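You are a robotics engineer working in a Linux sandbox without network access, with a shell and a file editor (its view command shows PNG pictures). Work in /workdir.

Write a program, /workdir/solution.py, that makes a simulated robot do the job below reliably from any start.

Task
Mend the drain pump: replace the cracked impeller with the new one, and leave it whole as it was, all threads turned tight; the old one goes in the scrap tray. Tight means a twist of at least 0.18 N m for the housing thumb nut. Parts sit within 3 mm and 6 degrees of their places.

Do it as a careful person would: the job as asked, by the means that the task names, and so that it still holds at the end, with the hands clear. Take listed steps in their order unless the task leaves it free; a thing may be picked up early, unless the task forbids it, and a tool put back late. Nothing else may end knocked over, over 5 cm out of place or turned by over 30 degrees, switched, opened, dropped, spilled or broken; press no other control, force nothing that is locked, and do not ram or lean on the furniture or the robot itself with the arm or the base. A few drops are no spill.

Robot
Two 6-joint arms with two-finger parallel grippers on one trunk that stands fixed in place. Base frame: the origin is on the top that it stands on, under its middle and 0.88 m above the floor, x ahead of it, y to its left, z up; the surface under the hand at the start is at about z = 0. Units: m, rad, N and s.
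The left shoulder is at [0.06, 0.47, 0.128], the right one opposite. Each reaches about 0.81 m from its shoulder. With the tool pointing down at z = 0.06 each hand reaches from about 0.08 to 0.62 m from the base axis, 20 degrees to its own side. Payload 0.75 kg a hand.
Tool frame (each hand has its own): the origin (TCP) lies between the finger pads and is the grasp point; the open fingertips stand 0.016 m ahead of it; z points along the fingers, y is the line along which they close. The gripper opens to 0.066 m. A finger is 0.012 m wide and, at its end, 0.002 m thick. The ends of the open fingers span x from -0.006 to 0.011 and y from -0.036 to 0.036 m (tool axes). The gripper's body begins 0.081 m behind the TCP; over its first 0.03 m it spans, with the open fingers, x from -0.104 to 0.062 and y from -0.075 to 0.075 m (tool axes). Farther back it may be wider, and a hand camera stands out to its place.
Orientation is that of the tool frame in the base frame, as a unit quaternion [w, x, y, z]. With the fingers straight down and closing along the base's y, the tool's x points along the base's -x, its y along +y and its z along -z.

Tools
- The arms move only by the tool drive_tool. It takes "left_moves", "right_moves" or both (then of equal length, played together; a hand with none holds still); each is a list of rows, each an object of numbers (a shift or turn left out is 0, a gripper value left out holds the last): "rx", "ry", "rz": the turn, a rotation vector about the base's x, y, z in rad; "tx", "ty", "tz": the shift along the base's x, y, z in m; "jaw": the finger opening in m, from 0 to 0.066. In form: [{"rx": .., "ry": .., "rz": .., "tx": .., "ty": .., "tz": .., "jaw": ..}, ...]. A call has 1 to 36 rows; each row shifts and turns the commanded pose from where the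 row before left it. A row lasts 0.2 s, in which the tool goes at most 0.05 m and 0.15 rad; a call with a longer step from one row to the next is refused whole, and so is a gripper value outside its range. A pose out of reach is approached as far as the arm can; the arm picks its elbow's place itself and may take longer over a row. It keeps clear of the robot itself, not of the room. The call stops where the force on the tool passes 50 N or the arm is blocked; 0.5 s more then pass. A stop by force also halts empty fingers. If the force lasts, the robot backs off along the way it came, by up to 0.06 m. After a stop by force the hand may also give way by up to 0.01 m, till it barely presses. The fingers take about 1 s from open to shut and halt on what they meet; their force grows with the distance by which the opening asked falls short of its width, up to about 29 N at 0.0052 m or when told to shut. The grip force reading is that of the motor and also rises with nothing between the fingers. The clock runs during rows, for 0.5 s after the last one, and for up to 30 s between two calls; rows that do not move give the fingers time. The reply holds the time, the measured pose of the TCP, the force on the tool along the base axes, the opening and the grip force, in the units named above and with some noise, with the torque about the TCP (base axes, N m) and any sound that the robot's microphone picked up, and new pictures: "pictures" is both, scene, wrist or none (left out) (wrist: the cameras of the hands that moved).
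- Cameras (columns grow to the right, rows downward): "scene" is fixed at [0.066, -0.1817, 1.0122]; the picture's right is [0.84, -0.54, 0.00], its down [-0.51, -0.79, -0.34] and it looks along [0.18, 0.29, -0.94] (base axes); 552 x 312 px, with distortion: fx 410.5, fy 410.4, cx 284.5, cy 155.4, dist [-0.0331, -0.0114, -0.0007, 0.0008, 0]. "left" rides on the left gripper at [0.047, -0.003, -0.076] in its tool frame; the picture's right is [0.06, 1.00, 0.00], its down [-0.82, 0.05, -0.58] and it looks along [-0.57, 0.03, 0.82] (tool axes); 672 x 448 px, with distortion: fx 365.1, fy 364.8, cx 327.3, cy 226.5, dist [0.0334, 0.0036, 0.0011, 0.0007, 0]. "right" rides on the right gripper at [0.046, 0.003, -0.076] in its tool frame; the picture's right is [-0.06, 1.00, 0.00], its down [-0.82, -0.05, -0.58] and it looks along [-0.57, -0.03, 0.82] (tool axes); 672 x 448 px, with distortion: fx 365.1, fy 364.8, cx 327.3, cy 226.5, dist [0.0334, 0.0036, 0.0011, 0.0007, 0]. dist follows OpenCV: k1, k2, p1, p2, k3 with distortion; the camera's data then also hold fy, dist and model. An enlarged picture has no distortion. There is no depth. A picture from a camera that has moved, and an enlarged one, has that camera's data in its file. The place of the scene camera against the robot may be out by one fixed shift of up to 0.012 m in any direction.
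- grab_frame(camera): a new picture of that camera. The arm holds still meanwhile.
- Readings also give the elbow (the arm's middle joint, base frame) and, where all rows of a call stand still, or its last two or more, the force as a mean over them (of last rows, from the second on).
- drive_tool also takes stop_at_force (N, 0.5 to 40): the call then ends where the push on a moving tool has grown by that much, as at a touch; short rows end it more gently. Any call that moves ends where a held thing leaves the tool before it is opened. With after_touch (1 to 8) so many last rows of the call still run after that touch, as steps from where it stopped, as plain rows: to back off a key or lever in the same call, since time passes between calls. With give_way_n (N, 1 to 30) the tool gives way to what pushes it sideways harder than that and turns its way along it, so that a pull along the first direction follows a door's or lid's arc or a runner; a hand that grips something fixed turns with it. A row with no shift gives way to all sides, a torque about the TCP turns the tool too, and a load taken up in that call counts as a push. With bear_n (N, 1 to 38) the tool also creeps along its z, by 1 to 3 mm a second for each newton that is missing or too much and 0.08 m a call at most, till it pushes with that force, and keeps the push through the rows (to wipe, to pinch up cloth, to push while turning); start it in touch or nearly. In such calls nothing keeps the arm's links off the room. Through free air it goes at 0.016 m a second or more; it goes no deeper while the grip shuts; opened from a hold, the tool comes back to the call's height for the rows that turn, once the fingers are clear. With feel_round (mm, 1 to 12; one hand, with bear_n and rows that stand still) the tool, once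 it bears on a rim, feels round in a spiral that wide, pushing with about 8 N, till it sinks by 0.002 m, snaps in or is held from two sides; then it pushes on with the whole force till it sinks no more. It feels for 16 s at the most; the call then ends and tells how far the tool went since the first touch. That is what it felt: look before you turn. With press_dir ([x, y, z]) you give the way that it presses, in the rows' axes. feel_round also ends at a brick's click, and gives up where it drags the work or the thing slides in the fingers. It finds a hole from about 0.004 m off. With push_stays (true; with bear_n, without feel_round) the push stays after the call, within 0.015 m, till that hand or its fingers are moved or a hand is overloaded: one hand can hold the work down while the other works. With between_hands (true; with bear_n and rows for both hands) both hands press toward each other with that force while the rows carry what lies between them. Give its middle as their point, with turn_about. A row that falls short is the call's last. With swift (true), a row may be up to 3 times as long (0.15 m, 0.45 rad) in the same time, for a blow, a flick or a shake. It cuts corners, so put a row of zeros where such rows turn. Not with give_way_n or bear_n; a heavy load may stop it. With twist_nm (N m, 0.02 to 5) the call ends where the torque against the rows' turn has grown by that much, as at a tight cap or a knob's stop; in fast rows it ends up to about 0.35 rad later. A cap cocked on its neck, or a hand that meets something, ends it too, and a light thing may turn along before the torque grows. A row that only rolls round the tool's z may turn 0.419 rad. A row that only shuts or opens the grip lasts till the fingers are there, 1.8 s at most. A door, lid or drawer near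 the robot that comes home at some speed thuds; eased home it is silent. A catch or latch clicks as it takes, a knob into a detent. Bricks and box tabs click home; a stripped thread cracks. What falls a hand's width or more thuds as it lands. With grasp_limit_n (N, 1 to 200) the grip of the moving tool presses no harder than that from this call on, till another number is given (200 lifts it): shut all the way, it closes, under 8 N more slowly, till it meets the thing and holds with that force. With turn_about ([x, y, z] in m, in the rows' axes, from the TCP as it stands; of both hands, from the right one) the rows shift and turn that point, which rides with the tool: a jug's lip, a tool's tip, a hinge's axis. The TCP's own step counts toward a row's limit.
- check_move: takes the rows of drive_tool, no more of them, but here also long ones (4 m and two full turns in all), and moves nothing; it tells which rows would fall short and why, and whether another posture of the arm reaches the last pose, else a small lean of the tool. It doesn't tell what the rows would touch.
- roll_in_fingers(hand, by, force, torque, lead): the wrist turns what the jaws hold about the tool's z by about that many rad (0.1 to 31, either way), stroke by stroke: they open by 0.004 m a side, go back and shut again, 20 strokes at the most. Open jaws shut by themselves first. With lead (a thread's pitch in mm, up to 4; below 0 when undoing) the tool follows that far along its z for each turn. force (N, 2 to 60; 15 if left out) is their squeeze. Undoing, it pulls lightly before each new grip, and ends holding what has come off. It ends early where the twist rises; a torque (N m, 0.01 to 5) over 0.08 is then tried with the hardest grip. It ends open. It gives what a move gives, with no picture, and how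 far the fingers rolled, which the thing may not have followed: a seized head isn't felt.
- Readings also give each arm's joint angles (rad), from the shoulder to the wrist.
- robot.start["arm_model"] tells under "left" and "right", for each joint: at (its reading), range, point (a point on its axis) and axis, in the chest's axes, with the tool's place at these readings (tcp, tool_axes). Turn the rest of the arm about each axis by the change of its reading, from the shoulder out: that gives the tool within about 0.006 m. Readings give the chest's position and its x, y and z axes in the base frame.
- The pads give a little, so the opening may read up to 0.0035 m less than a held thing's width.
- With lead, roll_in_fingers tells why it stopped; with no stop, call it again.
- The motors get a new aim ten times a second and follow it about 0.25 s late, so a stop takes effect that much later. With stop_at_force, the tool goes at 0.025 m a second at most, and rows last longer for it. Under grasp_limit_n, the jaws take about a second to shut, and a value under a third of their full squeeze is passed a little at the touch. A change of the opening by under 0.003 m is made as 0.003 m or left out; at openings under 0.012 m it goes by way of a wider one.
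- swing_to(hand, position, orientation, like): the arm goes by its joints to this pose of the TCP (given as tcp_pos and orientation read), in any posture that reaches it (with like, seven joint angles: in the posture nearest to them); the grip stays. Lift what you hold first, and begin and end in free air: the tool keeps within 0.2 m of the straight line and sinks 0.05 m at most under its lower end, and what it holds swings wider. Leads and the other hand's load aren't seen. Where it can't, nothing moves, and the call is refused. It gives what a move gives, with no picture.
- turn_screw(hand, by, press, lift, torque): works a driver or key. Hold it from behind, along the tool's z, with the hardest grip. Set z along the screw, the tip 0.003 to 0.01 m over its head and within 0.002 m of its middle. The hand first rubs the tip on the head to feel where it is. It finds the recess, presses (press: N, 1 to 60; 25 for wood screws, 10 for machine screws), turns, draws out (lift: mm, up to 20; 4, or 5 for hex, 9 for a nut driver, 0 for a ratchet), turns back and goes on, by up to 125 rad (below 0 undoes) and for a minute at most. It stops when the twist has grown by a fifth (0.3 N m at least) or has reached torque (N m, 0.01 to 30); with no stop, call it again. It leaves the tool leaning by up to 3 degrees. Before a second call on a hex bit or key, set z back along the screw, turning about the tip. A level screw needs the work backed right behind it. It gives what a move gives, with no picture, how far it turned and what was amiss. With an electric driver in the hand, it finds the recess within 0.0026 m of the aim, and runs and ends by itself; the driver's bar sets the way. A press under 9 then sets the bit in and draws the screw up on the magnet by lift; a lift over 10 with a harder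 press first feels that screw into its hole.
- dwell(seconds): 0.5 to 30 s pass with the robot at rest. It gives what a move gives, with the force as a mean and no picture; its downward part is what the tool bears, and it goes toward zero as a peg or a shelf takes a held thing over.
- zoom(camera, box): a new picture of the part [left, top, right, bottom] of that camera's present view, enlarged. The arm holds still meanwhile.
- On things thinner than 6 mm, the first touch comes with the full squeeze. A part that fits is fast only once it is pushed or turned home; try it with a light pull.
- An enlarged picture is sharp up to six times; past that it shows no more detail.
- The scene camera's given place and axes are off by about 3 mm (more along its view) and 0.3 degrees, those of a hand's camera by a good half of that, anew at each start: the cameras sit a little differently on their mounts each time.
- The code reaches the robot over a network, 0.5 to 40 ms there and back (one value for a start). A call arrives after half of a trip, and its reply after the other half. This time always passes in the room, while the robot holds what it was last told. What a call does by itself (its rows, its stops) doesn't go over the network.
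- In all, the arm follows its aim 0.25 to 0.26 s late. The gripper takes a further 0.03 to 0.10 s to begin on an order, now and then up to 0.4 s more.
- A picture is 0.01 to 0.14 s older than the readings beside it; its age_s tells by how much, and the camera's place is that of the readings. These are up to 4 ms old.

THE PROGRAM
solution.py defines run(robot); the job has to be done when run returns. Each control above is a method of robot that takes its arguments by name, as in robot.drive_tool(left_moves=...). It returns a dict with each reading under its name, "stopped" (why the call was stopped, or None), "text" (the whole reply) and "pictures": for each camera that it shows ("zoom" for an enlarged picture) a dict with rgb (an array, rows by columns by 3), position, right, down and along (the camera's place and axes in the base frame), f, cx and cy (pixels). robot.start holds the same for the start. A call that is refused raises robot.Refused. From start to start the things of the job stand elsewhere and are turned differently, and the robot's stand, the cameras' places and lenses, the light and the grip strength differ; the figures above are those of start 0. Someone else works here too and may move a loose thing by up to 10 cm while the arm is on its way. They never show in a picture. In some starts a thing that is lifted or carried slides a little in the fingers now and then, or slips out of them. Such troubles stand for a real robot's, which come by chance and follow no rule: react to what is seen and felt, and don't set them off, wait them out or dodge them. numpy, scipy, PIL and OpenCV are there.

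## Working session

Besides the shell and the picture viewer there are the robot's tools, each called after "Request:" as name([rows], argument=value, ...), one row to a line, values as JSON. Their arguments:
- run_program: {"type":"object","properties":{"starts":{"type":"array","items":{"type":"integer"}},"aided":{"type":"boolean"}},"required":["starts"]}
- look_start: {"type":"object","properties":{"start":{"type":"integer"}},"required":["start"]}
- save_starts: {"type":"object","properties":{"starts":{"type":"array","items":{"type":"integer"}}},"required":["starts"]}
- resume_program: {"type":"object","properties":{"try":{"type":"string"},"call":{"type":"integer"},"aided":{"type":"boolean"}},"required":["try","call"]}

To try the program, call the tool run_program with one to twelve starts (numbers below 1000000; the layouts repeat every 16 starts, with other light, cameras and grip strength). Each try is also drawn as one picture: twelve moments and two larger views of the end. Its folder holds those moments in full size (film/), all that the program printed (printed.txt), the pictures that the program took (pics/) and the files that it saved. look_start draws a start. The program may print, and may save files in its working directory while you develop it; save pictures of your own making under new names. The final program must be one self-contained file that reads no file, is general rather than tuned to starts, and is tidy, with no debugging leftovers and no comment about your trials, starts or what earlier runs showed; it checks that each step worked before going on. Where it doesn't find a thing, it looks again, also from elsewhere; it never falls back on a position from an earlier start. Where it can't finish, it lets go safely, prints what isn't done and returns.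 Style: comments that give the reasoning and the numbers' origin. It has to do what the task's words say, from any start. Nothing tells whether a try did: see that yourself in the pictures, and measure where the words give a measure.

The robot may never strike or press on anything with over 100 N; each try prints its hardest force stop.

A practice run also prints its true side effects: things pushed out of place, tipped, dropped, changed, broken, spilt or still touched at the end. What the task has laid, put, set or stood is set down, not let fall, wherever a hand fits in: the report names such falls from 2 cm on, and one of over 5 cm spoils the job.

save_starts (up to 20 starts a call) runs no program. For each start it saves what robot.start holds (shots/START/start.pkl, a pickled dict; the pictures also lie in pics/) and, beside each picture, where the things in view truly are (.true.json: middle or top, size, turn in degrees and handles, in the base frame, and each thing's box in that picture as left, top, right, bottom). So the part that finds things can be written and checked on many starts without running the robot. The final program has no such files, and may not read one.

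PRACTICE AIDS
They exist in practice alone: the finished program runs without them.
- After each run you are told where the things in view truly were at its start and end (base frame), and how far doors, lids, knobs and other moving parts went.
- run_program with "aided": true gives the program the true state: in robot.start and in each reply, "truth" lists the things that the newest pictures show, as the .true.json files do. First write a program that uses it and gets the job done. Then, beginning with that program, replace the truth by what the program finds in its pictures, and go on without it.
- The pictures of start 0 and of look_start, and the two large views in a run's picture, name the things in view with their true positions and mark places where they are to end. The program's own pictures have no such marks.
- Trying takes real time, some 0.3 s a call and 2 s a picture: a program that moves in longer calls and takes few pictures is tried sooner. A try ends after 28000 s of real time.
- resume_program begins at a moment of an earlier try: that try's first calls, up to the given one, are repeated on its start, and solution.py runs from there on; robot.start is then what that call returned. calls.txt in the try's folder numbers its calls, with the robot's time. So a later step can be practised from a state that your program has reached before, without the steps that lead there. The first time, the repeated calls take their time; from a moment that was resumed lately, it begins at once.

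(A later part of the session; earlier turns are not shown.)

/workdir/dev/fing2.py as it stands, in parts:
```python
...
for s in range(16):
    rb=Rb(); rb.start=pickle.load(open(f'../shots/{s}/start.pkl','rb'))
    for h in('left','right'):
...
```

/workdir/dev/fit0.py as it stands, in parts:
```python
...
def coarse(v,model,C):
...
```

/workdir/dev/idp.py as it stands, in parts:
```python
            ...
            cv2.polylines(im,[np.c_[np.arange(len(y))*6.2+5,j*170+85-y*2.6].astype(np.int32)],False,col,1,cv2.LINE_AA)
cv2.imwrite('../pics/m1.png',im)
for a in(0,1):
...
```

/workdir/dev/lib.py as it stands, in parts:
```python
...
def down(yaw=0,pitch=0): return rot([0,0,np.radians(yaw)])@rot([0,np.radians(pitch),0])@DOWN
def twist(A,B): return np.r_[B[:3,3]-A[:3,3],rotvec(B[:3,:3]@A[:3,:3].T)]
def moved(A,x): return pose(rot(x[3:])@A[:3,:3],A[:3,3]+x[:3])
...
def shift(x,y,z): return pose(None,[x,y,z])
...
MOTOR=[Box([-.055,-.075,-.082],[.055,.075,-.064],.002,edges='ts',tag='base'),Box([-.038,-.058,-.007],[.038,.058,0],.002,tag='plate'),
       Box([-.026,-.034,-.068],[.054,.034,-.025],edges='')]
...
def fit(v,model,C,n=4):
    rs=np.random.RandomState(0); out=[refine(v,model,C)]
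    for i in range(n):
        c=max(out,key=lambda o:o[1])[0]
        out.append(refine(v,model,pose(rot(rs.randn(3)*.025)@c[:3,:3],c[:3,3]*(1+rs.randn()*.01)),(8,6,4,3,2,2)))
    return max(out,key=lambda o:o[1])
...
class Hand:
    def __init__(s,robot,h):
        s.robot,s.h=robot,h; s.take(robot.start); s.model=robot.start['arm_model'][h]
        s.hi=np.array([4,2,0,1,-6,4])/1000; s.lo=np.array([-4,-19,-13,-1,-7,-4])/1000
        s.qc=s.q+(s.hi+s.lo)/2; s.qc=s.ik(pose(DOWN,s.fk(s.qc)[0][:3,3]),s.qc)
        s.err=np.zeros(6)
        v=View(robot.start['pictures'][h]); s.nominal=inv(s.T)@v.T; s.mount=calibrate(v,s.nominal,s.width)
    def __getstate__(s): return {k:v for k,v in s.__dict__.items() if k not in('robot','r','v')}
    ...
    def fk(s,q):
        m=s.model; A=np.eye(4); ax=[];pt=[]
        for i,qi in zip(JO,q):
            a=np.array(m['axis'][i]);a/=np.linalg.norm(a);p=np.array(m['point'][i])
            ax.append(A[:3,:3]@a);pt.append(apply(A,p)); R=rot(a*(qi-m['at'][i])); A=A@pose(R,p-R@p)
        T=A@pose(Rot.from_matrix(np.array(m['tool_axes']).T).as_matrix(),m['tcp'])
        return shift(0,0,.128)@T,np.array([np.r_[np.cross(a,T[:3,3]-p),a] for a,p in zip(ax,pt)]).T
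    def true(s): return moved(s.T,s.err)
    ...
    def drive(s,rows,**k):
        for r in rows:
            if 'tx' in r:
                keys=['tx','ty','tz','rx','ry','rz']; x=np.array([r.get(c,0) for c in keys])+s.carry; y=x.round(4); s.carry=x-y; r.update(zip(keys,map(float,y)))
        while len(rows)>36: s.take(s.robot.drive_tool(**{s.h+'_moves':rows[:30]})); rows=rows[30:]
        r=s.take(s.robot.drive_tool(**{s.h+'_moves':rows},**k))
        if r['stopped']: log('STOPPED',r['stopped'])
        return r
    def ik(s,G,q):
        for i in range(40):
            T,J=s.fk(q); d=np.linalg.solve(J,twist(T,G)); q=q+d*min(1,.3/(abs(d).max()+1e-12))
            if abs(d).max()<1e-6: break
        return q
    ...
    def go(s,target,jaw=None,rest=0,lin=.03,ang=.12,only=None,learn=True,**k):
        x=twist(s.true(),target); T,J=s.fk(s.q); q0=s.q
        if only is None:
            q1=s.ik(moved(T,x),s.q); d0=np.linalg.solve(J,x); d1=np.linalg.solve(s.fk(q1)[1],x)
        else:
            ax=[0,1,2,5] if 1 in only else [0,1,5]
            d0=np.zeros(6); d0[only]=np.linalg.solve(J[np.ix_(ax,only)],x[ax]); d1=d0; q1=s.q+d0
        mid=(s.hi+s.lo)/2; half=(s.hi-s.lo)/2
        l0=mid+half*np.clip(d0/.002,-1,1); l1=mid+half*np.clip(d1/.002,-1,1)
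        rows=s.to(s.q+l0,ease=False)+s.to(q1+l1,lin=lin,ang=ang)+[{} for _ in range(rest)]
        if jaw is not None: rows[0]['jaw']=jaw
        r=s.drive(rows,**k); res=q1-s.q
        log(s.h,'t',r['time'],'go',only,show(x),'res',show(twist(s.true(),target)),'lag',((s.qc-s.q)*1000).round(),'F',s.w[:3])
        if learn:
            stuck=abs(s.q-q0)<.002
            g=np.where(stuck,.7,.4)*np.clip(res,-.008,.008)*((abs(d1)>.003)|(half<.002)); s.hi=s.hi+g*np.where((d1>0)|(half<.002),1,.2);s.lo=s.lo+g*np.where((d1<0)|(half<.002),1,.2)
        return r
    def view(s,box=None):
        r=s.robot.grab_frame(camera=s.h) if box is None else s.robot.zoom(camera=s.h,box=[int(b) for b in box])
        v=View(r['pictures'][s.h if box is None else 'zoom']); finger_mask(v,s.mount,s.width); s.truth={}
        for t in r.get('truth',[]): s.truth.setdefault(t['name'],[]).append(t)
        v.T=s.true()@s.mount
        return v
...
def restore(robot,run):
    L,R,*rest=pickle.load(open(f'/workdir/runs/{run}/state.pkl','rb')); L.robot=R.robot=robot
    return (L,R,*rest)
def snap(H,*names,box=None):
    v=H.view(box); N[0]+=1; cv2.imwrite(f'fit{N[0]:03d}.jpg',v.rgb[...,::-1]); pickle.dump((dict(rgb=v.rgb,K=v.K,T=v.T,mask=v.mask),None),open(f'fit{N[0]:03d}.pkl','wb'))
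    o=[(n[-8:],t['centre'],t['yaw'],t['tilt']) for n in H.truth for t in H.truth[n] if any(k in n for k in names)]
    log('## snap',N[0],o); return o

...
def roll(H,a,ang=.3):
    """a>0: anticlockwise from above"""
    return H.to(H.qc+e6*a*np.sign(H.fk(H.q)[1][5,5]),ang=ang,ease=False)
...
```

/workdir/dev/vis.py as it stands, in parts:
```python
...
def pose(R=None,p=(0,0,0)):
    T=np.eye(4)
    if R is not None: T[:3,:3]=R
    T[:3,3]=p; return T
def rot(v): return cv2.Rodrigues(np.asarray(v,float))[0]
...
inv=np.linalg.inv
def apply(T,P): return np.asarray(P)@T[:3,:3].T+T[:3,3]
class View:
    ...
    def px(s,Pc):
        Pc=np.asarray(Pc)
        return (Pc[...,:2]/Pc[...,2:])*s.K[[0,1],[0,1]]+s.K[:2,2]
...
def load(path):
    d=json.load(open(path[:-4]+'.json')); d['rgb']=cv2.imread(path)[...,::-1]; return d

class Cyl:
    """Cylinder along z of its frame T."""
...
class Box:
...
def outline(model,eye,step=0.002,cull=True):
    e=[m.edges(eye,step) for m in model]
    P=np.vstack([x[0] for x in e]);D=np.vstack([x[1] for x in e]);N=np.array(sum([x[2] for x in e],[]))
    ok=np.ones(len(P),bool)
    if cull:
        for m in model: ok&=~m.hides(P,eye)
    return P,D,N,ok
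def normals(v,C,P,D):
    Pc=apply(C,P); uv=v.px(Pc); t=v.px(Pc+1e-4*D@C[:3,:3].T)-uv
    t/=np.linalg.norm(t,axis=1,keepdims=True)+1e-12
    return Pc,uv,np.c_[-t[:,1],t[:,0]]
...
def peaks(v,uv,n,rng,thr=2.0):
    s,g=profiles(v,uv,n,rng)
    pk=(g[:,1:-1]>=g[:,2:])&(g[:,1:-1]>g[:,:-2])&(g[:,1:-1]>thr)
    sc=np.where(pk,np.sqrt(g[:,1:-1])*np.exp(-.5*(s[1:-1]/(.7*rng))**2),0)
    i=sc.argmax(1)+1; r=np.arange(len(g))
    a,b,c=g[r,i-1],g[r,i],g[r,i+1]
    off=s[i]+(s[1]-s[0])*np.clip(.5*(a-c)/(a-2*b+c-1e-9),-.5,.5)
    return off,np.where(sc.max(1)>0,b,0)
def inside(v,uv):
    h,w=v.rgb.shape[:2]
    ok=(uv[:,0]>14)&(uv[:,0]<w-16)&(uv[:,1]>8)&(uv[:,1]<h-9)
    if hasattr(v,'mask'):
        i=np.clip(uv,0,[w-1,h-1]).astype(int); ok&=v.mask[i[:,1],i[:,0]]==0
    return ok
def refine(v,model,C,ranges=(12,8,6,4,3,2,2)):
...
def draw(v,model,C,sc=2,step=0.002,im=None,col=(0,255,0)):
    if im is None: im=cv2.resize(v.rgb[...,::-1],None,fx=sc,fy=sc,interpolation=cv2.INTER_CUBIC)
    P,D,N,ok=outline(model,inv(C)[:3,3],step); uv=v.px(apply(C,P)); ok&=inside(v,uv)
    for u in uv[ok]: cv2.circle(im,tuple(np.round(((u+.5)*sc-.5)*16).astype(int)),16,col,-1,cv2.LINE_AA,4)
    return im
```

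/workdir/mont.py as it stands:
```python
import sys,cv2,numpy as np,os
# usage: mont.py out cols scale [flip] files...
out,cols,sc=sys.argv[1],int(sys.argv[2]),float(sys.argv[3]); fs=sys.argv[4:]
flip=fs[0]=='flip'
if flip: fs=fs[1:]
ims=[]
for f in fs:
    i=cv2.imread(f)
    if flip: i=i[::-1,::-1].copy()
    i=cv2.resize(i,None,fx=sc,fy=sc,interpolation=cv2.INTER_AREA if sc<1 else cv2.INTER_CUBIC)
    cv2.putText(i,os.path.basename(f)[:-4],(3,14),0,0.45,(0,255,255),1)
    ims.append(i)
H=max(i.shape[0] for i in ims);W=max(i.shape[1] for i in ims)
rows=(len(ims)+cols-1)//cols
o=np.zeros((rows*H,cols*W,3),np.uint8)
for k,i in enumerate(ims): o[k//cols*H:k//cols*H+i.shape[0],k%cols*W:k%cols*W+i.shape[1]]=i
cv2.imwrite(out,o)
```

Request:
resume_program(try="014_start0", call=281, aided=true)

```text
start 0: the program ran to its end; ended at 553 s after 52 calls; force stops 0; side effects: drainer housing is still touched; picture: runs/015_start0/film.png
truly, at the start (base frame, m): pump housing middle [0.23, 0.055, 0.125], turned -90.0 degrees; new impeller middle [0.436, 0.214, 0.02], turned -155.0 degrees; housing thumb nut middle [0.25, 0.102, 0.108], turned -90.0 degrees; housing thumb nut middle [0.25, 0.008, 0.108], turned -90.0 degrees; cracked impeller middle [0.25, 0.055, 0.113], turned -90.0 degrees; drainer scrap top [0.265, -0.105, 0.016], turned -90.0 degrees; scrap tray middle [0.265, -0.105, 0.024], turned -90.0 degrees; drain pump motor middle [0.25, 0.055, 0.064], turned -90.0 degrees; sponge middle [0.459, -0.065, 0.556]; drain pump work board middle [0.335, 0.016, 0.006], turned -90.0 degrees; order card middle [0.46, 0.036, 0.541], turned -180.0 degrees; drain pump leaflet middle [0.605, 0.186, 0.133], turned -90.0 degrees; counter zero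 key middle [0.507, -0.192, 0.033], slid to -0.0 (shut 0.0, open 0.003); token counter switch middle [0.5, -0.227, 0.029], turned to -0.0 degrees (shut 0.0, open 40.0); token counter weighing pan middle [0.585, -0.174, 0.085], slid to 0.0 (shut -0.002, open 0.024); ink pad middle [0.605, -0.083, 0.548], turned -88.0 degrees
truly, at the end (base frame, m): pump housing middle [0.229, 0.055, 0.16], turned -89.0 degrees; new impeller middle [0.436, 0.215, 0.02], turned -155.0 degrees; housing thumb nut middle [0.388, 0.124, 0.019], turned -16.0 degrees; housing thumb nut middle [0.379, -0.091, 0.019], turned 118.0 degrees; cracked impeller middle [0.25, 0.055, 0.113], turned -90.0 degrees; drainer scrap top [0.265, -0.105, 0.016], turned -90.0 degrees; drain pump motor middle [0.25, 0.055, 0.064], turned -90.0 degrees; drain pump work board middle [0.335, 0.015, 0.006], turned -90.0 degrees; scrap tray middle [0.265, -0.105, 0.024], turned -90.0 degrees; token counter switch middle [0.5, -0.227, 0.029], turned to -0.0 degrees (shut 0.0, open 40.0); wash card middle [0.376, -0.524, 0.001], turned -98.0 degrees; counter zero key middle [0.507, -0.192, 0.033], slid to -0.0 (shut 0.0, open 0.003); print key middle [0.518, -0.474, 0.098], slid to -0.0 (shut 0.0, open 0.003); token counter weighing pan middle [0.585, -0.174, 0.085], slid to 0.0 (shut -0.002, open 0.024); drain pump leaflet middle [0.605, 0.186, 0.133], turned -90.0 degrees; ticket printer lid middle [0.593, -0.474, 0.101], turned to -0.0 degrees (shut 0.0, open 100.0)
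truly, parts that move: counter zero key slides from 0 (shut) to 3 (open) mm: -0 at the start, -0 to -0 on the way, -0 at the end; token counter switch turns from 0 (shut) to 40 (open) degrees: -0 at the start, -0 to -0 on the way, -0 at the end; token counter weighing pan slides from -2 (shut) to 24 (open) mm: 0 at the start, 0 to 0 on the way, 0 at the end; print key slides from 0 (shut) to 3 (open) mm: -0 at the start, -0 to -0 on the way, -0 at the end; sealer time dial turns from 0 (shut) to 180 (open) degrees: 180 at the start, 180 to 180 on the way, 180 at the end; ticket printer lid turns from 0 (shut) to 100 (open) degrees: -0 at the start, -0 to -0 on the way, -0 at the end
```

```bash
cd /workdir && cut -c1-230 runs/015_start0/log.txt | sed 's/  */ /g' | head -70; tail -1 runs/015_start0/calls.txt | cut -c1-200
```

```text
459.8
## snap 1 [('humb nut', [0.388, 0.125, 0.019], -16.0, 0), ('humb nut', [0.25, 0.008, 0.113], -141.0, 0)]
468.7
## snap 2 [('humb nut', [0.388, 0.125, 0.019], -16.0, 0), ('humb nut', [0.25, 0.008, 0.113], 16.0, 0)]
477.0
## snap 3 [('humb nut', [0.388, 0.124, 0.019], -16.0, 0), ('humb nut', [0.25, 0.008, 0.114], 172.0, 0)]
487.4
## snap 4 [('humb nut', [0.388, 0.124, 0.019], -16.0, 0), ('humb nut', [0.25, 0.008, 0.114], -20.0, 0)]
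496.7
## snap 5 [('humb nut', [0.388, 0.124, 0.019], -16.0, 0), ('humb nut', [0.25, 0.008, 0.114], 149.0, 0)]
506.2
## snap 6 [('humb nut', [0.388, 0.124, 0.019], -16.0, 0), ('humb nut', [0.25, 0.008, 0.114], -40.0, 0)]
514.2
## snap 7 [('humb nut', [0.388, 0.124, 0.019], -16.0, 0), ('humb nut', [0.25, 0.008, 0.114], 118.0, 0)]
right t 518.2 go [1, 3, 4, 5] [ 0. 0. 15.]mm [0. 0. 0.]d res [1.2 0.7 2.6]mm [-1.1 0.2 -0.1]d lag [ 1. -29. -9. -1. -12. 5.] F [ 3.8 8.4 -0.6]
right t 519.5 go None [ 0. 0. 10.]mm [0. 0. 0.]d res [0.5 0.9 5.4]mm [ 0.3 -0.2 0.1]d lag [ 1. -22. -30. 1. 4. 8.] F [ 0.3 1.5 -3.9]
## snap 8 [('humb nut', [0.388, 0.124, 0.019], -16.0, 0), ('humb nut', [0.248, 0.006, 0.131], 118.0, 1)]
right t 520.9 go None [ 2.1 -26. 6.3]mm [-1.6 -0.2 -0.6]d res [ 1.1 -0.1 0.6]mm [ 0.2 -0. -0.3]d lag [ -7. -26. -4. 0. -6. 3.] F [3.6 9.8 0.4]
right t 523.0 go None [131.1 -70.1 0.6]mm [ 0.2 -0. -0.3]d res [-0. 0.1 -1. ]mm [-0.3 -0. -0.3]d lag [ -3. -0. -22. -2. -4. 8.] F [-6.1 -6. -3. ]
right t 524.9 go None [ -0. 0.1 -106. ]mm [-0.3 -0. -0.3]d res [0.3 1.8 0.9]mm [-0.1 -0.1 0.1]d lag [ 7. 1. -11. -4. -1. 12.] F [-0.1 0.8 2. ]
right t 527.0 go None [ 0.3 1.8 -17.1]mm [-0.1 -0.1 0.1]d res [ 0.1 1.4 -5.5]mm [-0.2 0.1 0. ]d lag [ 7. 12. -10. -5. -12. 12.] F [-1.1 -2.6 8.1]
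## snap 9 [('humb nut', [0.388, 0.124, 0.019], -16.0, 0), ('humb nut', [0.379, -0.091, 0.019], 117.0, 1)]
right t 530.7 go None [ 0.3 1.2 72.5]mm [-0.3 -0. 0.2]d res [-0.4 0.5 -0.9]mm [-0.1 -0. 0. ]d lag [ 6. -23. -20. -5. -3. 12.] F [ 0.4 0. -3.3]
## snap 10 [('humb nut', [0.388, 0.124, 0.019], -16.0, 0), ('humb nut', [0.379, -0.091, 0.019], 118.0, 0)]
right t 532.5 go None [-0.4 0.5 79.1]mm [-0.1 -0. 0. ]d res [-1.4 0.1 3.5]mm [ 0.4 -0.3 -0.1]d lag [ 7. -10. -20. -1. -4. 15.] F [-3.3 -4.3 -3.2]
right t 535.4 go None [-131.4 -206.9 33.5]mm [ 0.3 -0.4 -30.1]d res [-0.9 1.9 -7. ]mm [-0.8 1.5 -0.1]d lag [ 1. -7. 2. -2. -8. 21.] F [2.6 3. 1.7]
left t 539.3 go None [ 49.3 -259.5 -55.7]mm [ 5. 2.4 -89.9]d res [-1.2 0.7 1.5]mm [-3.7 1.4 -0.7]d lag [ 4. -3. -16. -2. -4. -6.] F [-3.7 8. -4.1]
left locate 0.91 err [ 3.1 -1.5 -0. ]mm [ 1.2 -2.3 -2.1]d
left t 541.1 go None [ -2.2 -19.8 -18.5]mm [-3.5 1.3 -1.5]d res [-1.4 -0.5 1.3]mm [-0.3 0.2 -0. ]d lag [ 3. -1. -6. 5. -2. -5.] F [ 1.2 -1.2 2.9]
left locate 0.87 err [ 2.8 -1.7 0.1]mm [ 1.2 -2.2 -2.3]d
 off [-1.1 -0.3 1.2]mm [-0.3 0.2 0.2]d
left t 542.2 go [3, 4, 5] [-1.1 -0.3 1.2]mm [-0.3 0.2 0.2]d res [-0.6 0. 1.3]mm [-0.2 -0.1 0. ]d lag [ -1. -10. -11. 3. -2. 8.] F [-1.1 2.8 -1.8]
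left locate 0.84 err [ 2.6 -2.1 -0.3]mm [ 1.1 -2.4 -2.3]d
 off [-0.4 0.4 1.7]mm [-0.1 0.1 0.1]d
left t 543.7 go None [ -0.4 0.4 -26.3]mm [-0.1 0.1 0.1]d res [-0.5 0.7 -0.8]mm [ 0. 0.2 -0.1]d lag [-3. -2. -0. 4. -5. -7.] F [ 0.6 -1.6 2.6]
left locate 0.85 err [ 2.1 -2.2 -0.3]mm [ 1. -2.5 -2.7]d
 off [-0. 0.8 -0.8]mm [0.1 0.2 0.2]d
0.0311 28.8 [ 1.7 -1.6 4.1 0.11 0.01 0.08]
## snap 15 [(' housing', [0.23, 0.055, 0.125], -90.0, 0), ('mp motor', [0.25, 0.055, 0.064], -90.0, 0)]
left t 545.9 go None [0.2 0.8 4.2]mm [0.3 0.2 0.3]d res [0.5 0.4 2. ]mm [-0.1 0.1 -0.3]d lag [ -7. -11. -23. 5. 3. 2.] F [-0.5 3.2 -4.3]
## snap 16 [(' housing', [0.229, 0.056, 0.127], -89.0, 0), ('mp motor', [0.25, 0.055, 0.064], -90.0, 0)]
left t 547.3 go None [0.5 0.4 6. ]mm [-0.1 0.1 -0.3]d res [0.7 0.3 2.7]mm [-0.1 -0.1 0.4]d lag [ -7. -23. -22. 3. 3. -1.] F [-0.1 -0.7 -4.1]
## snap 17 [(' housing', [0.229, 0.056, 0.13], -90.0, 0), ('mp motor', [0.25, 0.055, 0.064], -90.0, 0)]
left t 548.6 go None [0.7 0.3 6.7]mm [-0.1 -0.1 0.4]d res [0.6 0.4 2.8]mm [-0.2 -0.1 0.3]d lag [ -3. -24. -19. -1. -1. 12.] F [ 0. 0.7 -4.4]
## snap 18 [(' housing', [0.229, 0.056, 0.134], -90.0, 0), ('mp motor', [0.25, 0.055, 0.064], -90.0, 0)]
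left t 550.0 go None [0.6 0.4 6.8]mm [-0.2 -0.1 0.3]d res [-0. 0.5 3.2]mm [-0.2 -0.2 -0. ]d lag [ -5. -26. -18. 3. -0. 5.] F [ 0.2 -0.1 -4.6]
## snap 19 [(' housing', [0.229, 0.055, 0.138], -89.0, 1), ('mp motor', [0.25, 0.055, 0.064], -90.0, 0)]
left t 551.3 go None [-0. 0.5 7.2]mm [-0.2 -0.2 -0. ]d res [0.3 0.3 2.4]mm [-0.3 -0.3 -0. ]d lag [ -0. -26. -15. -2. -5. 4.] F [-0.4 1.3 -3.9]
## snap 20 [(' housing', [0.229, 0.056, 0.143], -89.0, 1), ('mp motor', [0.25, 0.055, 0.064], -90.0, 0)]
left t 552.7 go None [ 0.3 0.3 20.4]mm [-0.3 -0.3 -0. ]d res [0.1 0.7 3.6]mm [-0.2 -0.3 -0.2]d lag [ 0. -27. -19. -2. 1. 3.] F [ 0.9 -0.5 -3.8]
## snap 21 [(' housing', [0.229, 0.055, 0.16], -89.0, 1), ('mp motor', [0.25, 0.055, 0.064], -90.0, 0)]
333 552.7 s grab_frame
```

```bash
cd /workdir/dev && python - <<'E'
from lib import *
for f in('014_start0/state','015_start0/state0','015_start0/state'):
    L,R,W=pickle.load(open(f'../runs/{f}.pkl','rb'))
    for H in(L,R): print((H.hi*1000).round(),(H.lo*1000).round(), ((H.ik(H.T,H.q)-H.q)*1000).round(1))
E
grep -n "def go" -A 18 lib.py | tail -9; cd ..; python mont.py pics/m1.png 2 1 flip runs/015_start0/fit0{09,10,15,21}.jpg
```

```text
[ 2.  2. -4. -1. -7.  8.] [ -6. -19. -17.  -3.  -8.  -0.] [ 1.8  0.1 -0.9 -0.3 -0.7  0.9]
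[ 5. -3. -2.  3. -5.  9.] [ -3. -24. -15.   1.  -6.   1.] [ 0.  -0.3  0.7 -1.4 -0.9  0.8]
[ 3. -1. -3.  4. -3.  7.] [ -5. -20. -17.   2.  -4.  -6.] [-0.3  0.7 -0.8  0.2  1.7 -0.7]
[ 5. -3. -3. -0. -5. 16.] [ -2. -22. -19.  -2.  -6.   6.] [-0.5  0.5 -0.8  0.2  1.1  1.4]
[ 3. -1. -3.  4. -3.  7.] [ -5. -20. -17.   2.  -4.  -6.] [-0.4 -0.3  0.6  0.2 -0.  -2.7]
[ 5. -3. -3. -0. -5. 16.] [ -2. -22. -19.  -2.  -6.   6.] [-0.5  0.5 -0.8  0.2  1.1  1.4]
101-        if jaw is not None: rows[0]['jaw']=jaw
102-        r=s.drive(rows,**k); res=q1-s.q
103-        log(s.h,'t',r['time'],'go',only,show(x),'res',show(twist(s.true(),target)),'lag',((s.qc-s.q)*1000).round(),'F',s.w[:3])
104-        if learn:
105-            stuck=abs(s.q-q0)<.002
106-            g=np.where(stuck,.7,.4)*np.clip(res,-.008,.008)*((abs(d1)>.003)|(half<.002)); s.hi=s.hi+g*np.where((d1>0)|(half<.002),1,.2);s.lo=s.lo+g*np.where((d1<0)|(half<.002),1,.2)
107-        return r
108-    def view(s,box=None):
109-        r=s.robot.grab_frame(camera=s.h) if box is None else s.robot.zoom(camera=s.h,box=[int(b) for b in box])
```

View /workdir/pics/m1.png

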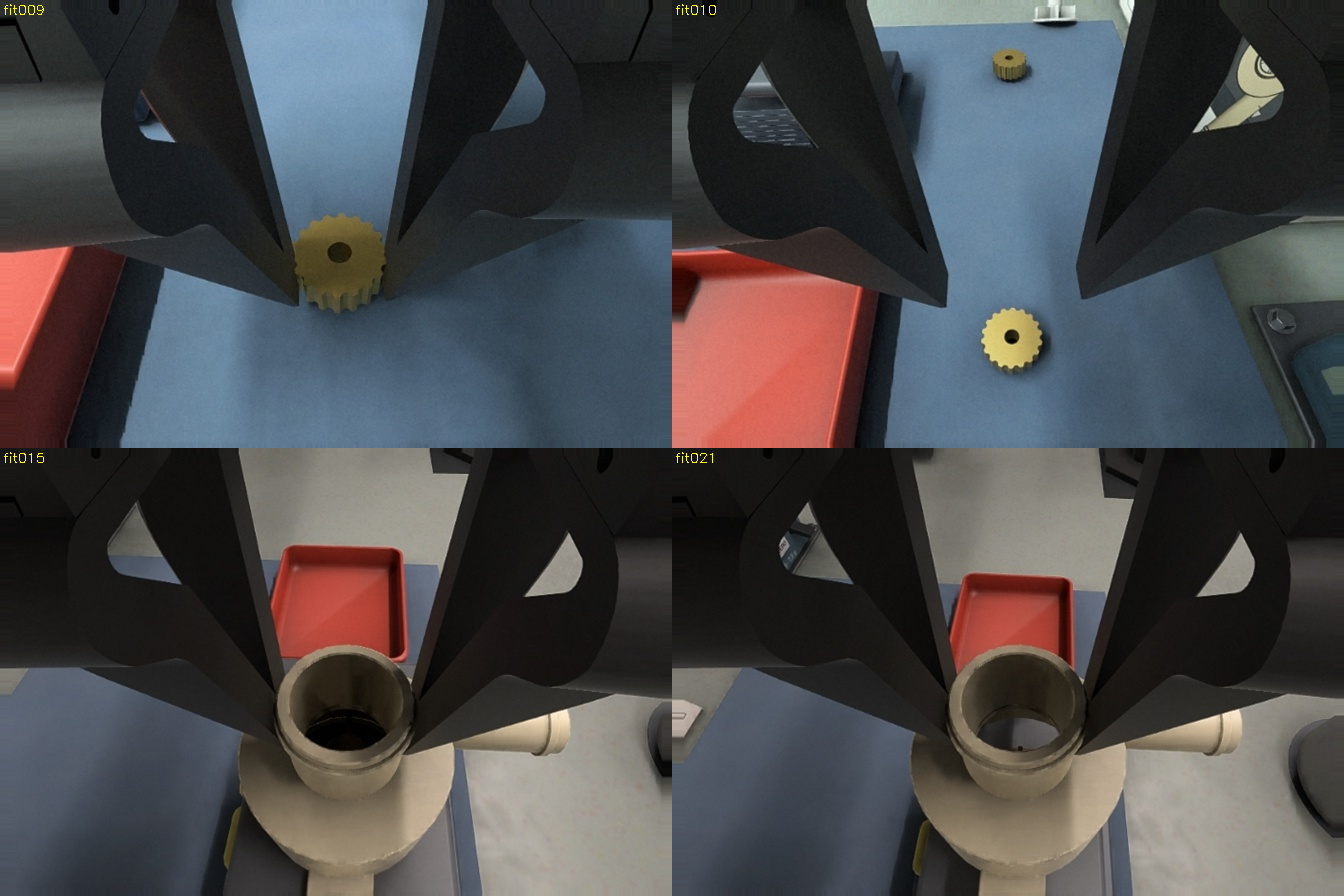

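```bash
cd /workdir/dev && cat > top.py <<'E'
from lib import *
import sys
ims=[]
for s in map(int,sys.argv[1:]):
    st=pickle.load(open(f'../shots/{s}/start.pkl','rb')); row=[]
    X,Y=np.meshgrid(np.arange(.6,.05,-.002),np.arange(.5,-.35,-.002),indexing='ij')
    for c in('scene',):
        v=View(st['pictures'][c]); uv=v.px(apply(inv(v.T),np.dstack([X,Y,0*X+.006]))).astype(np.float32)
        im=cv2.remap(v.rgb[...,::-1],uv[...,0],uv[...,1],cv2.INTER_LINEAR)
        for y in(.47,-.47): cv2.circle(im,(int((.5-y)/.002),int((.6-.06)/.002)),int(.53/.002),(0,255,0),1)
        cv2.putText(im,str(s),(5,20),0,.7,(0,255,255),2); ims.append(im)
cv2.imwrite('../pics/m1.png',np.vstack([np.hstack(ims[i:i+4]) for i in range(0,len(ims),4)]))
E
python top.py $(seq 0 15)
```

```text
(no output)
```

View /workdir/pics/m1.png

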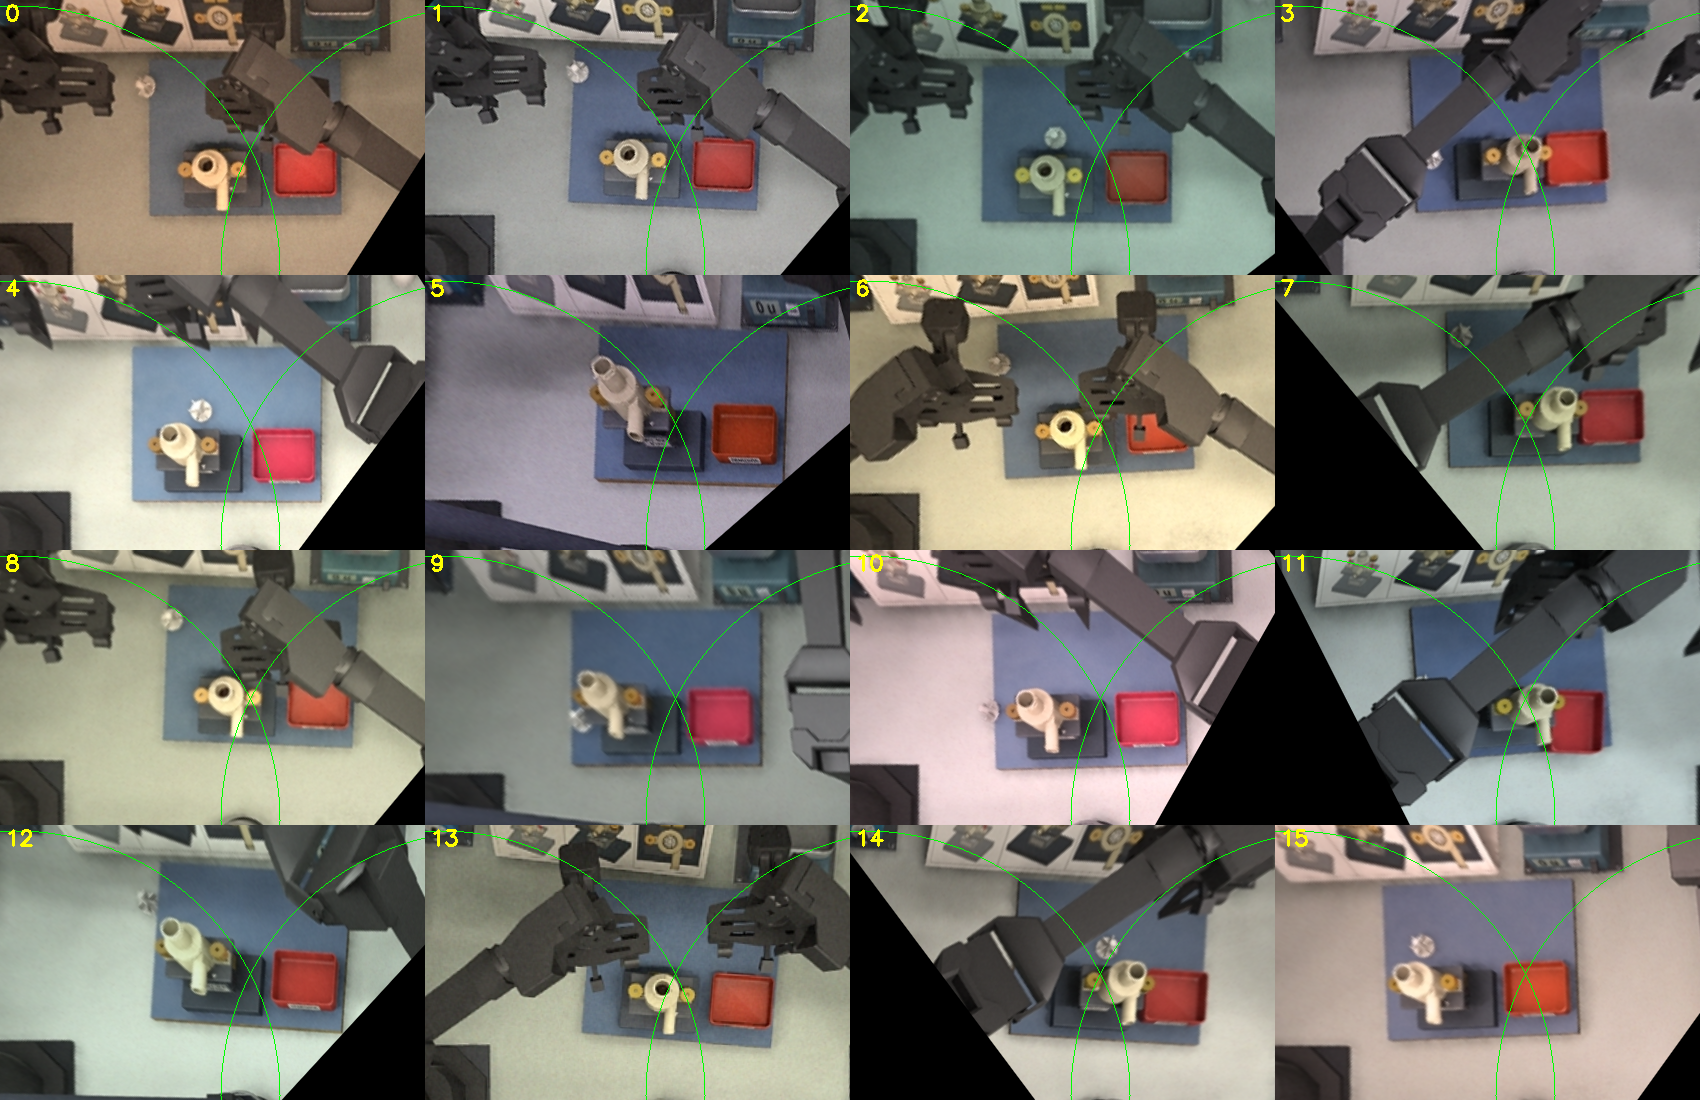

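```bash
cd /workdir && python - <<'E'
s=open('dev/lib.py').read()
s=s.replace("x=twist(s.true(),target); T,J=s.fk(s.q); q0=s.q","s.q=s.ik(s.T,s.q); x=twist(s.T,moved(target,-s.err)); T,J=s.fk(s.q); q0=s.q")
open('dev/lib.py','w').write(s)
E
cat > solution.py <<'E'
import sys
sys.path.insert(0,'/workdir/dev')
from lib import *
def run(robot):
    L,R,W=restore(robot,'015_start0')
    def at(s,x,y,z,o=.004,p=0): return W@pose(down(-90*s,p),[x,y,z])@shift(-o,0,-.016)
    def zoom(H,P,h,*n):
        v=H.view(); u=v.px(apply(inv(v.T),P)); u=np.clip(u,[1.5*h,h],[671-1.5*h,447-h]); snap(H,*n,box=[u[0]-1.5*h,u[1]-h,u[0]+1.5*h,u[1]+h])
    L.go(at(1,0,0,.09)); L.go(at(1,.03,.27,.09)); L.go(at(1,.03,.27,-.035)); L.go(at(1,.03,.27,-.057),lin=.004,learn=False); snap(L,'p housing')
    L.drive([{'jaw':.05},{}]); L.go(at(1,.03,.27,.02),jaw=.066); snap(L,'p housing'); zoom(L,apply(W,[.03,.317,-.09]),50)
    L.go(at(1,.03,.25,.1))
    for s,x,y,z in((1,0,.05,.08),(1,0,.02,.05),(1,0,0,.04),(.5,-.03,.03,.05),(0,-.06,0,.04),(0,-.01,0,.045),(0,-.02,0,.09)):
        L.go(at(s,x,y,z)); snap(L,'cracked'); zoom(L,apply(W,[0,0,.015]),75)
    L.go(at(0,.1,.16,.08))
    for s,x,y,z in((0,.14,.16,-.02),(1,.186,.2,-.02)):
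        L.go(at(s,x,y,z)); snap(L,'new'); zoom(L,[.436,.215,.02],70)
    L.go(at(1,.1,.16,.08))
    pickle.dump((L,R,W),open('state.pkl','wb'))
E
```

```text
(no output)
```

Request:
resume_program(try="015_start0", call=333, aided=true)

```text
start 0: the program ran to its end; ended at 591 s after 49 calls; force stops 0; side effects: none; picture: runs/016_start0/film.png
truly, at the start (base frame, m): pump housing middle [0.23, 0.055, 0.125], turned -90.0 degrees; new impeller middle [0.436, 0.214, 0.02], turned -155.0 degrees; housing thumb nut middle [0.25, 0.102, 0.108], turned -90.0 degrees; housing thumb nut middle [0.25, 0.008, 0.108], turned -90.0 degrees; cracked impeller middle [0.25, 0.055, 0.113], turned -90.0 degrees; drainer scrap top [0.265, -0.105, 0.016], turned -90.0 degrees; scrap tray middle [0.265, -0.105, 0.024], turned -90.0 degrees; drain pump motor middle [0.25, 0.055, 0.064], turned -90.0 degrees; sponge middle [0.459, -0.065, 0.556]; drain pump work board middle [0.335, 0.016, 0.006], turned -90.0 degrees; order card middle [0.46, 0.036, 0.541], turned -180.0 degrees; drain pump leaflet middle [0.605, 0.186, 0.133], turned -90.0 degrees; counter zero key middle [0.507, -0.192, 0.033], slid to -0.0 (shut 0.0, open 0.003); token counter switch middle [0.5, -0.227, 0.029], turned to -0.0 degrees (shut 0.0, open 40.0); token counter weighing pan middle [0.585, -0.174, 0.085], slid to 0.0 (shut -0.002, open 0.024); ink pad middle [0.605, -0.083, 0.548], turned -88.0 degrees
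truly, at the end (base frame, m): pump housing middle [0.26, 0.329, 0.031], turned -92.0 degrees; new impeller middle [0.436, 0.215, 0.02], turned -155.0 degrees; housing thumb nut middle [0.388, 0.124, 0.019], turned -16.0 degrees; housing thumb nut middle [0.379, -0.091, 0.019], turned 118.0 degrees; cracked impeller middle [0.25, 0.055, 0.113], turned -90.0 degrees; drainer scrap top [0.265, -0.105, 0.016], turned -90.0 degrees; drain pump motor middle [0.25, 0.055, 0.064], turned -90.0 degrees; drain pump leaflet middle [0.605, 0.186, 0.133], turned -90.0 degrees; drain pump work board middle [0.335, 0.015, 0.006], turned -90.0 degrees; scrap tray middle [0.265, -0.105, 0.024], turned -90.0 degrees; token counter switch middle [0.5, -0.227, 0.029], turned to -0.0 degrees (shut 0.0, open 40.0); counter zero key middle [0.507, -0.192, 0.033], slid to -0.0 (shut 0.0, open 0.003); print key middle [0.518, -0.474, 0.098], slid to -0.0 (shut 0.0, open 0.003); token counter weighing pan middle [0.585, -0.174, 0.085], slid to 0.0 (shut -0.002, open 0.024); sealer time dial middle [0.541, 0.526, 0.027], turned to 180.0 degrees (shut 0.0, open 180.0); ticket printer lid middle [0.593, -0.474, 0.101], turned to -0.0 degrees (shut 0.0, open 100.0)
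truly, parts that move: counter zero key slides from 0 (shut) to 3 (open) mm: -0 at the start, -0 to -0 on the way, -0 at the end; token counter switch turns from 0 (shut) to 40 (open) degrees: -0 at the start, -0 to -0 on the way, -0 at the end; token counter weighing pan slides from -2 (shut) to 24 (open) mm: 0 at the start, 0 to 0 on the way, 0 at the end; print key slides from 0 (shut) to 3 (open) mm: -0 at the start, -0 to -0 on the way, -0 at the end; ticket printer lid turns from 0 (shut) to 100 (open) degrees: -0 at the start, -0 to -0 on the way, -0 at the end; sealer time dial turns from 0 (shut) to 180 (open) degrees: 180 at the start, 180 to 180 on the way, 180 at the end
```

```bash
cd /workdir && cut -c1-230 runs/016_start0/log.txt | sed 's/  */ /g' | head -8; tail -1 runs/016_start0/calls.txt | cut -c1-200;  python mont.py pics/m1.png 3 .9 flip runs/016_start0/fit0{03,04,08,07,11,13,14,19,21}.jpg
```

```text
left t 554.0 go None [ 0.1 0.7 13.6]mm [-0.1 -0.4 -0.2]d res [0.4 0.9 3.5]mm [-0.2 -0.3 -0.1]d lag [ 2. -26. -20. -3. 1. -3.] F [-0.5 0.4 -3.7]
left t 557.1 go None [ 30.4 270.9 3.5]mm [-0.1 -0.4 -0.1]d res [ 0.3 -0.1 -4.1]mm [0.4 0.4 0.3]d lag [ -4. -14. 2. -3. -7. -1.] F [ 4.1 -3.3 1.5]
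left t 559.3 go None [ 0.3 -0.1 -129.1]mm [0.4 0.4 0.3]d res [ 0.3 -0.2 -2.3]mm [0.2 0.3 0.2]d lag [ 2. 9. -3. 1. -7. -2.] F [ 0.3 -1.2 2.2]
left t 561.8 go None [ 0.3 -0.2 -24.3]mm [0.2 0.3 0.2]d res [-0.9 0.4 -4.7]mm [0.2 0.3 0.4]d lag [ -2. 14. 4. 2. -15. 1.] F [-0.8 1. 11.7]
## snap 1 [(' housing', [0.26, 0.329, 0.032], -91.0, 1)]
left t 564.9 go None [-0.2 0.1 75.3]mm [0. 0.1 0.3]d res [ 0.1 0.1 -3.2]mm [0.5 0.6 0.2]d lag [ -3. -7. -18. -3. -3. 11.] F [-0.2 0.5 -3.8]
## snap 2 [(' housing', [0.26, 0.329, 0.031], -92.0, 0)]
## snap 3 []
382 591.3 s drive_tool
```

View /workdir/pics/m1.png

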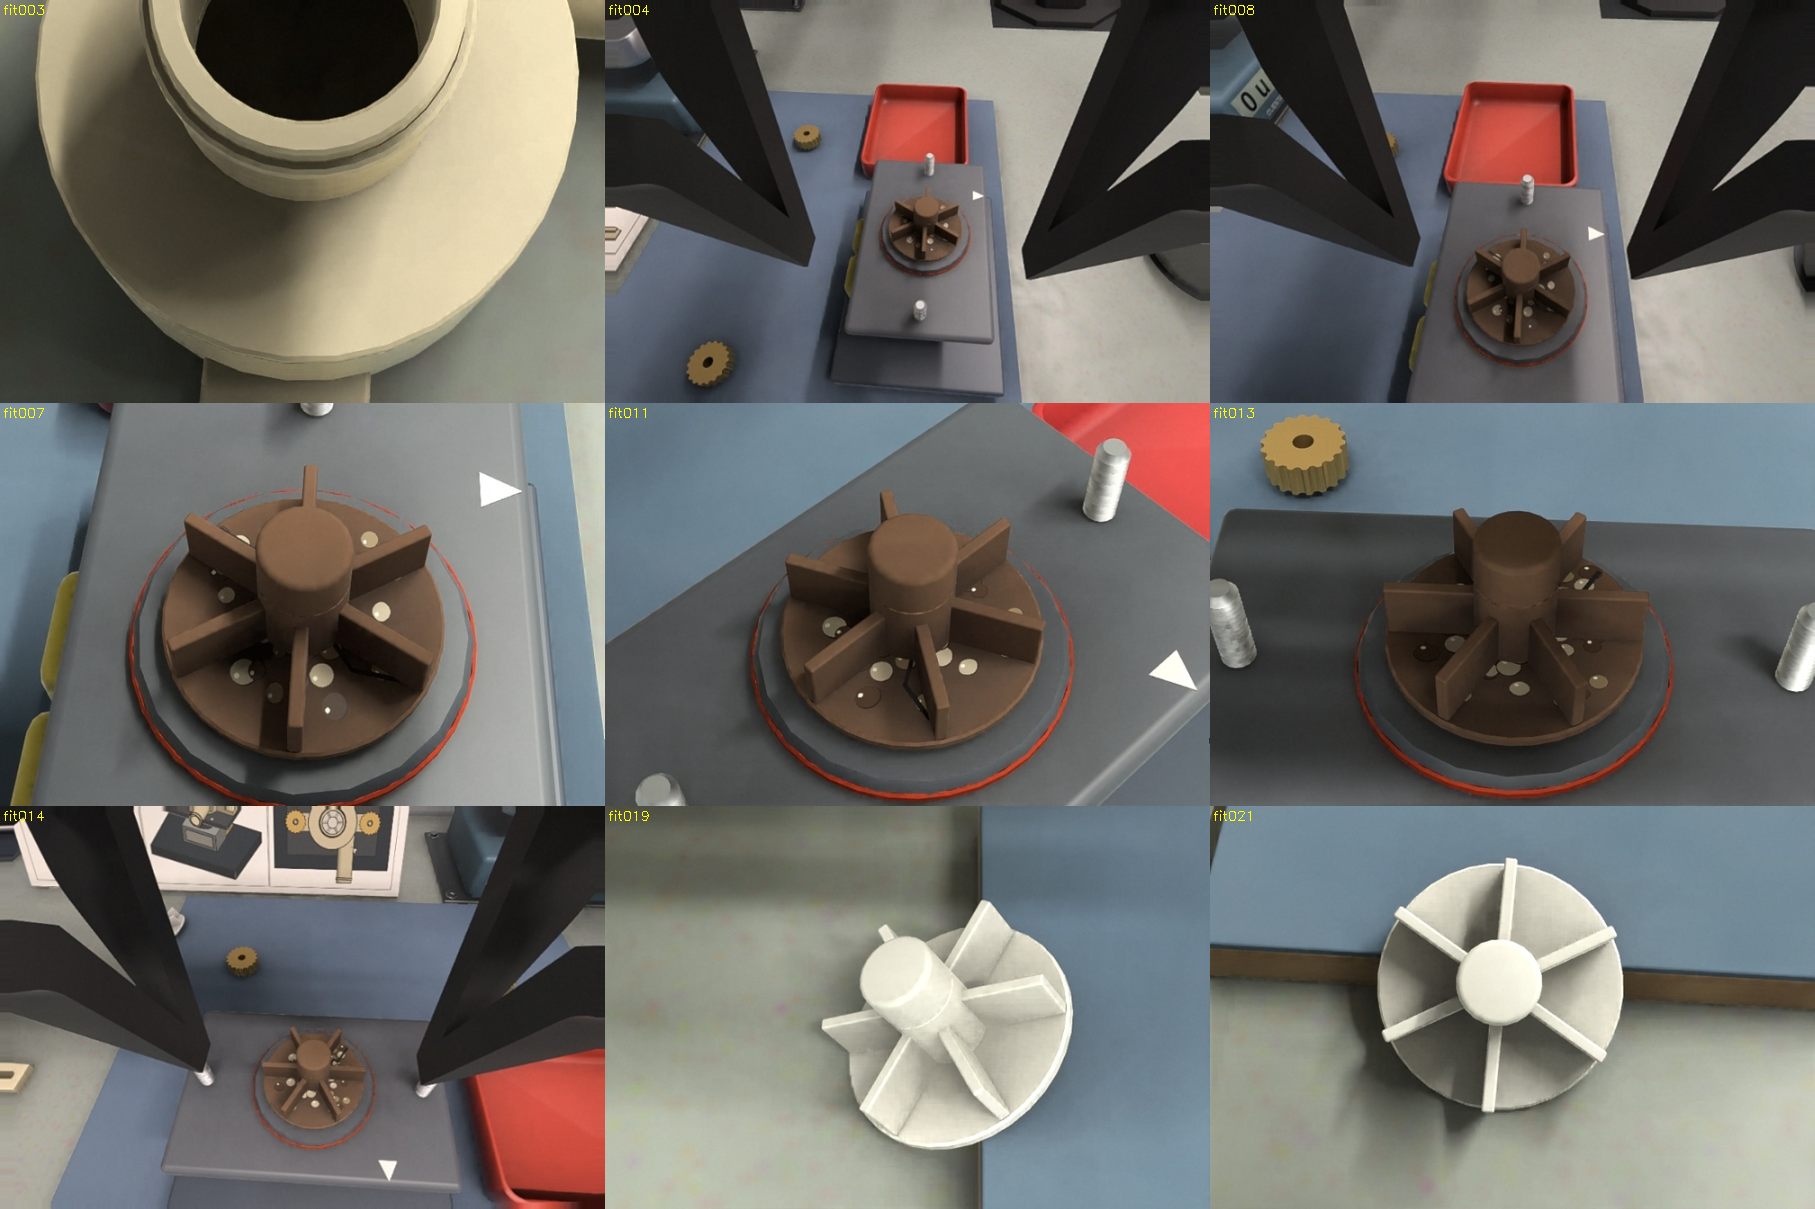

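```bash
cd /workdir/dev && cat >> vis.py <<'E'
class Placed:
    def __init__(s,T,m): s.T,s.Ti,s.m=T,inv(T),m
    def edges(s,eye,step):
        P,D,N=s.m.edges(apply(s.Ti,eye),step); return apply(s.T,P),D@s.T[:3,:3].T,N
    def hides(s,P,eye): return s.m.hides(apply(s.Ti,P),apply(s.Ti,eye))
class Poly:
    def __init__(s,P,n=1,tag=''):
        P=np.array(P,float); Q=np.roll(P,-1,0); t=((np.arange(n)+.5)/n)[:,None,None]
        s.P=(P+t*(Q-P)).reshape(-1,3); s.D=np.tile((Q-P)/np.linalg.norm(Q-P,axis=1,keepdims=True),(n,1)); s.tag=tag
    def edges(s,eye,step): return s.P,s.D,[s.tag]*len(s.P)
    def hides(s,P,eye): return np.zeros(len(P),bool)
E
cat > pf.py <<'E'
from lib import *
def lv(run,n):
    d,C=pickle.load(open(f'/workdir/runs/{run}/fit{n:03d}.pkl','rb')); K=d['K']; T=d['T']
    v=View(dict(rgb=d['rgb'],f=K[0,0],fy=K[1,1],cx=K[0,2],cy=K[1,2],right=T[:3,0],down=T[:3,1],along=T[:3,2],position=T[:3,3])); v.mask=d['mask']; return v
def bundle(vs,Cs,mks,par,keys,rngs=(8,6,5,4,3,3,2,2),step=.002):
    for rng in rngs:
        H=np.zeros((len(keys),)*2);b=np.zeros(len(keys))
        for i,(v,mk) in enumerate(zip(vs,mks)):
            rg=rng*(v.f/365)**.7
            Cs[i],sc=refine(v,mk(par),Cs[i],(rg,rg)); C=Cs[i]; eye=inv(C)[:3,3]
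            P,D,N,ok=outline(mk(par),eye,step); Pc,uv,n=normals(v,C,P,D); ok&=inside(v,uv)
            off,g=peaks(v,uv,n,rg); w=ok*g/(g+6)/(1+(off/(rg*.3))**2)
            Jt=np.c_[n,-(n*Pc[:,:2]).sum(1)/Pc[:,2]]*v.f/Pc[:,2:]; J=np.c_[Jt,np.cross(Pc-C[:3,3],Jt)]
            A=np.array([(((outline(mk({**par,k:par[k]+1e-8}),eye,step,cull=False)[0]-P)/1e-8)@C[:3,:3].T*Jt).sum(1) for k in keys]).T
            M=np.linalg.solve((J.T*w)@J+np.eye(6)*1e-3,J.T*w); A=A-J@(M@A); r=off-J@(M@off)
            H+=(A.T*w)@A;b+=(A.T*w)@r
        x=np.linalg.solve(H+np.eye(len(keys))*1e6,b)
        for k,d in zip(keys,x): par[k]+=d*1.2
    print({k:round(float(par[k])*1000,2) for k in keys})
def rz(a): return pose(rot([0,0,np.radians(a)]))
def imp(p): return [Cyl(p['rd'],0,p['zd']),Cyl(p['rh'],p['zd'],p['zh']-.0005,edges='s'),Cyl(p['rt'],.01,p['zh'],edges='t')]+[Placed(rz(30+60*k),Box([.005,-p['tv'],p['zd']],[p['rv'],p['tv'],p['zv']],0,edges='ts',crease=True)) for k in range(6)]
def mot(p): return MOTOR[:1]+MOTOR[2:]+[Box([-.038,-.058,-.007],[.038,.058,0],.002),Cyl(p['rb'],0,p['zb'],edges='t'),Cyl(p['rr'],0,p['zr'],edges='t'),Poly([[p['ax0'],p['ay']-p['aw'],0],[p['ax0'],p['ay']+p['aw'],0],[p['ax1'],p['ay'],0]],3)]+[Cyl(p['rs'],0,p['zs'],shift(0,y,0)) for y in(-.047,.047)]
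if __name__=='__main__':
    par=dict(rd=.021,zd=.002,rh=.006,rt=.0056,zh=.023,tv=.0008,rv=.021,zv=.012,rb=.025,zb=.005,rr=.0265,zr=.0025,ax0=-.029,ax1=-.036,ay=-.019,aw=.0035,rs=.0025,zs=.017,zi=.007)
    mk=lambda p:mot(p)+[Placed(shift(0,0,p['zi']),m) for m in imp(p)]
    W=shift(.25,.055,.094); vs=[lv('016_start0',n) for n in range(4,18)]; Cs=[]
    for i,v in enumerate(vs):
        if i%2: Cs.append(Cs[-1]); continue
        C,sc=fit(v,mk(par),coarse(v,mk(par),inv(v.T)@W)); Cs.append(C); print(round(sc,2),end=' ')
    bundle(vs,Cs,[mk]*len(vs),par,[k for k in par if k!='zi'],(6,5,4,4,3,3,3,2,2,2))
    cv2.imwrite('../pics/m1.png',np.hstack([draw(vs[i],mk(par),Cs[i],1.3)[::-1,::-1] for i in(7,9)]))
E
python pf.py
```

```text
0.73 0.68 0.75 0.69 0.72 0.72 0.74 Traceback (most recent call last):
  File "/workdir/dev/pf.py", line 30, in <module>
    bundle(vs,Cs,[mk]*len(vs),par,[k for k in par if k!='zi'],(6,5,4,4,3,3,3,2,2,2))
    ~~~~~~^^^^^^^^^^^^^^^^^^^^^^^^^^^^^^^^^^^^^^^^^^^^^^^^^^^^^^^^^^^^^^^^^^^^^^^^^^
  File "/workdir/dev/pf.py", line 14, in bundle
    A=np.array([(((outline(mk({**par,k:par[k]+1e-8}),eye,step,cull=False)[0]-P)/1e-8)@C[:3,:3].T*Jt).sum(1) for k in keys]).T
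                   ~~~~~~~~~~~~~~~~~~~~~~~~~~~~~~~~~~~~~~~~~~~~~~~~~~~~~~~~~^~
ValueError: operands could not be broadcast together with shapes (1166,3) (1142,3) 
```

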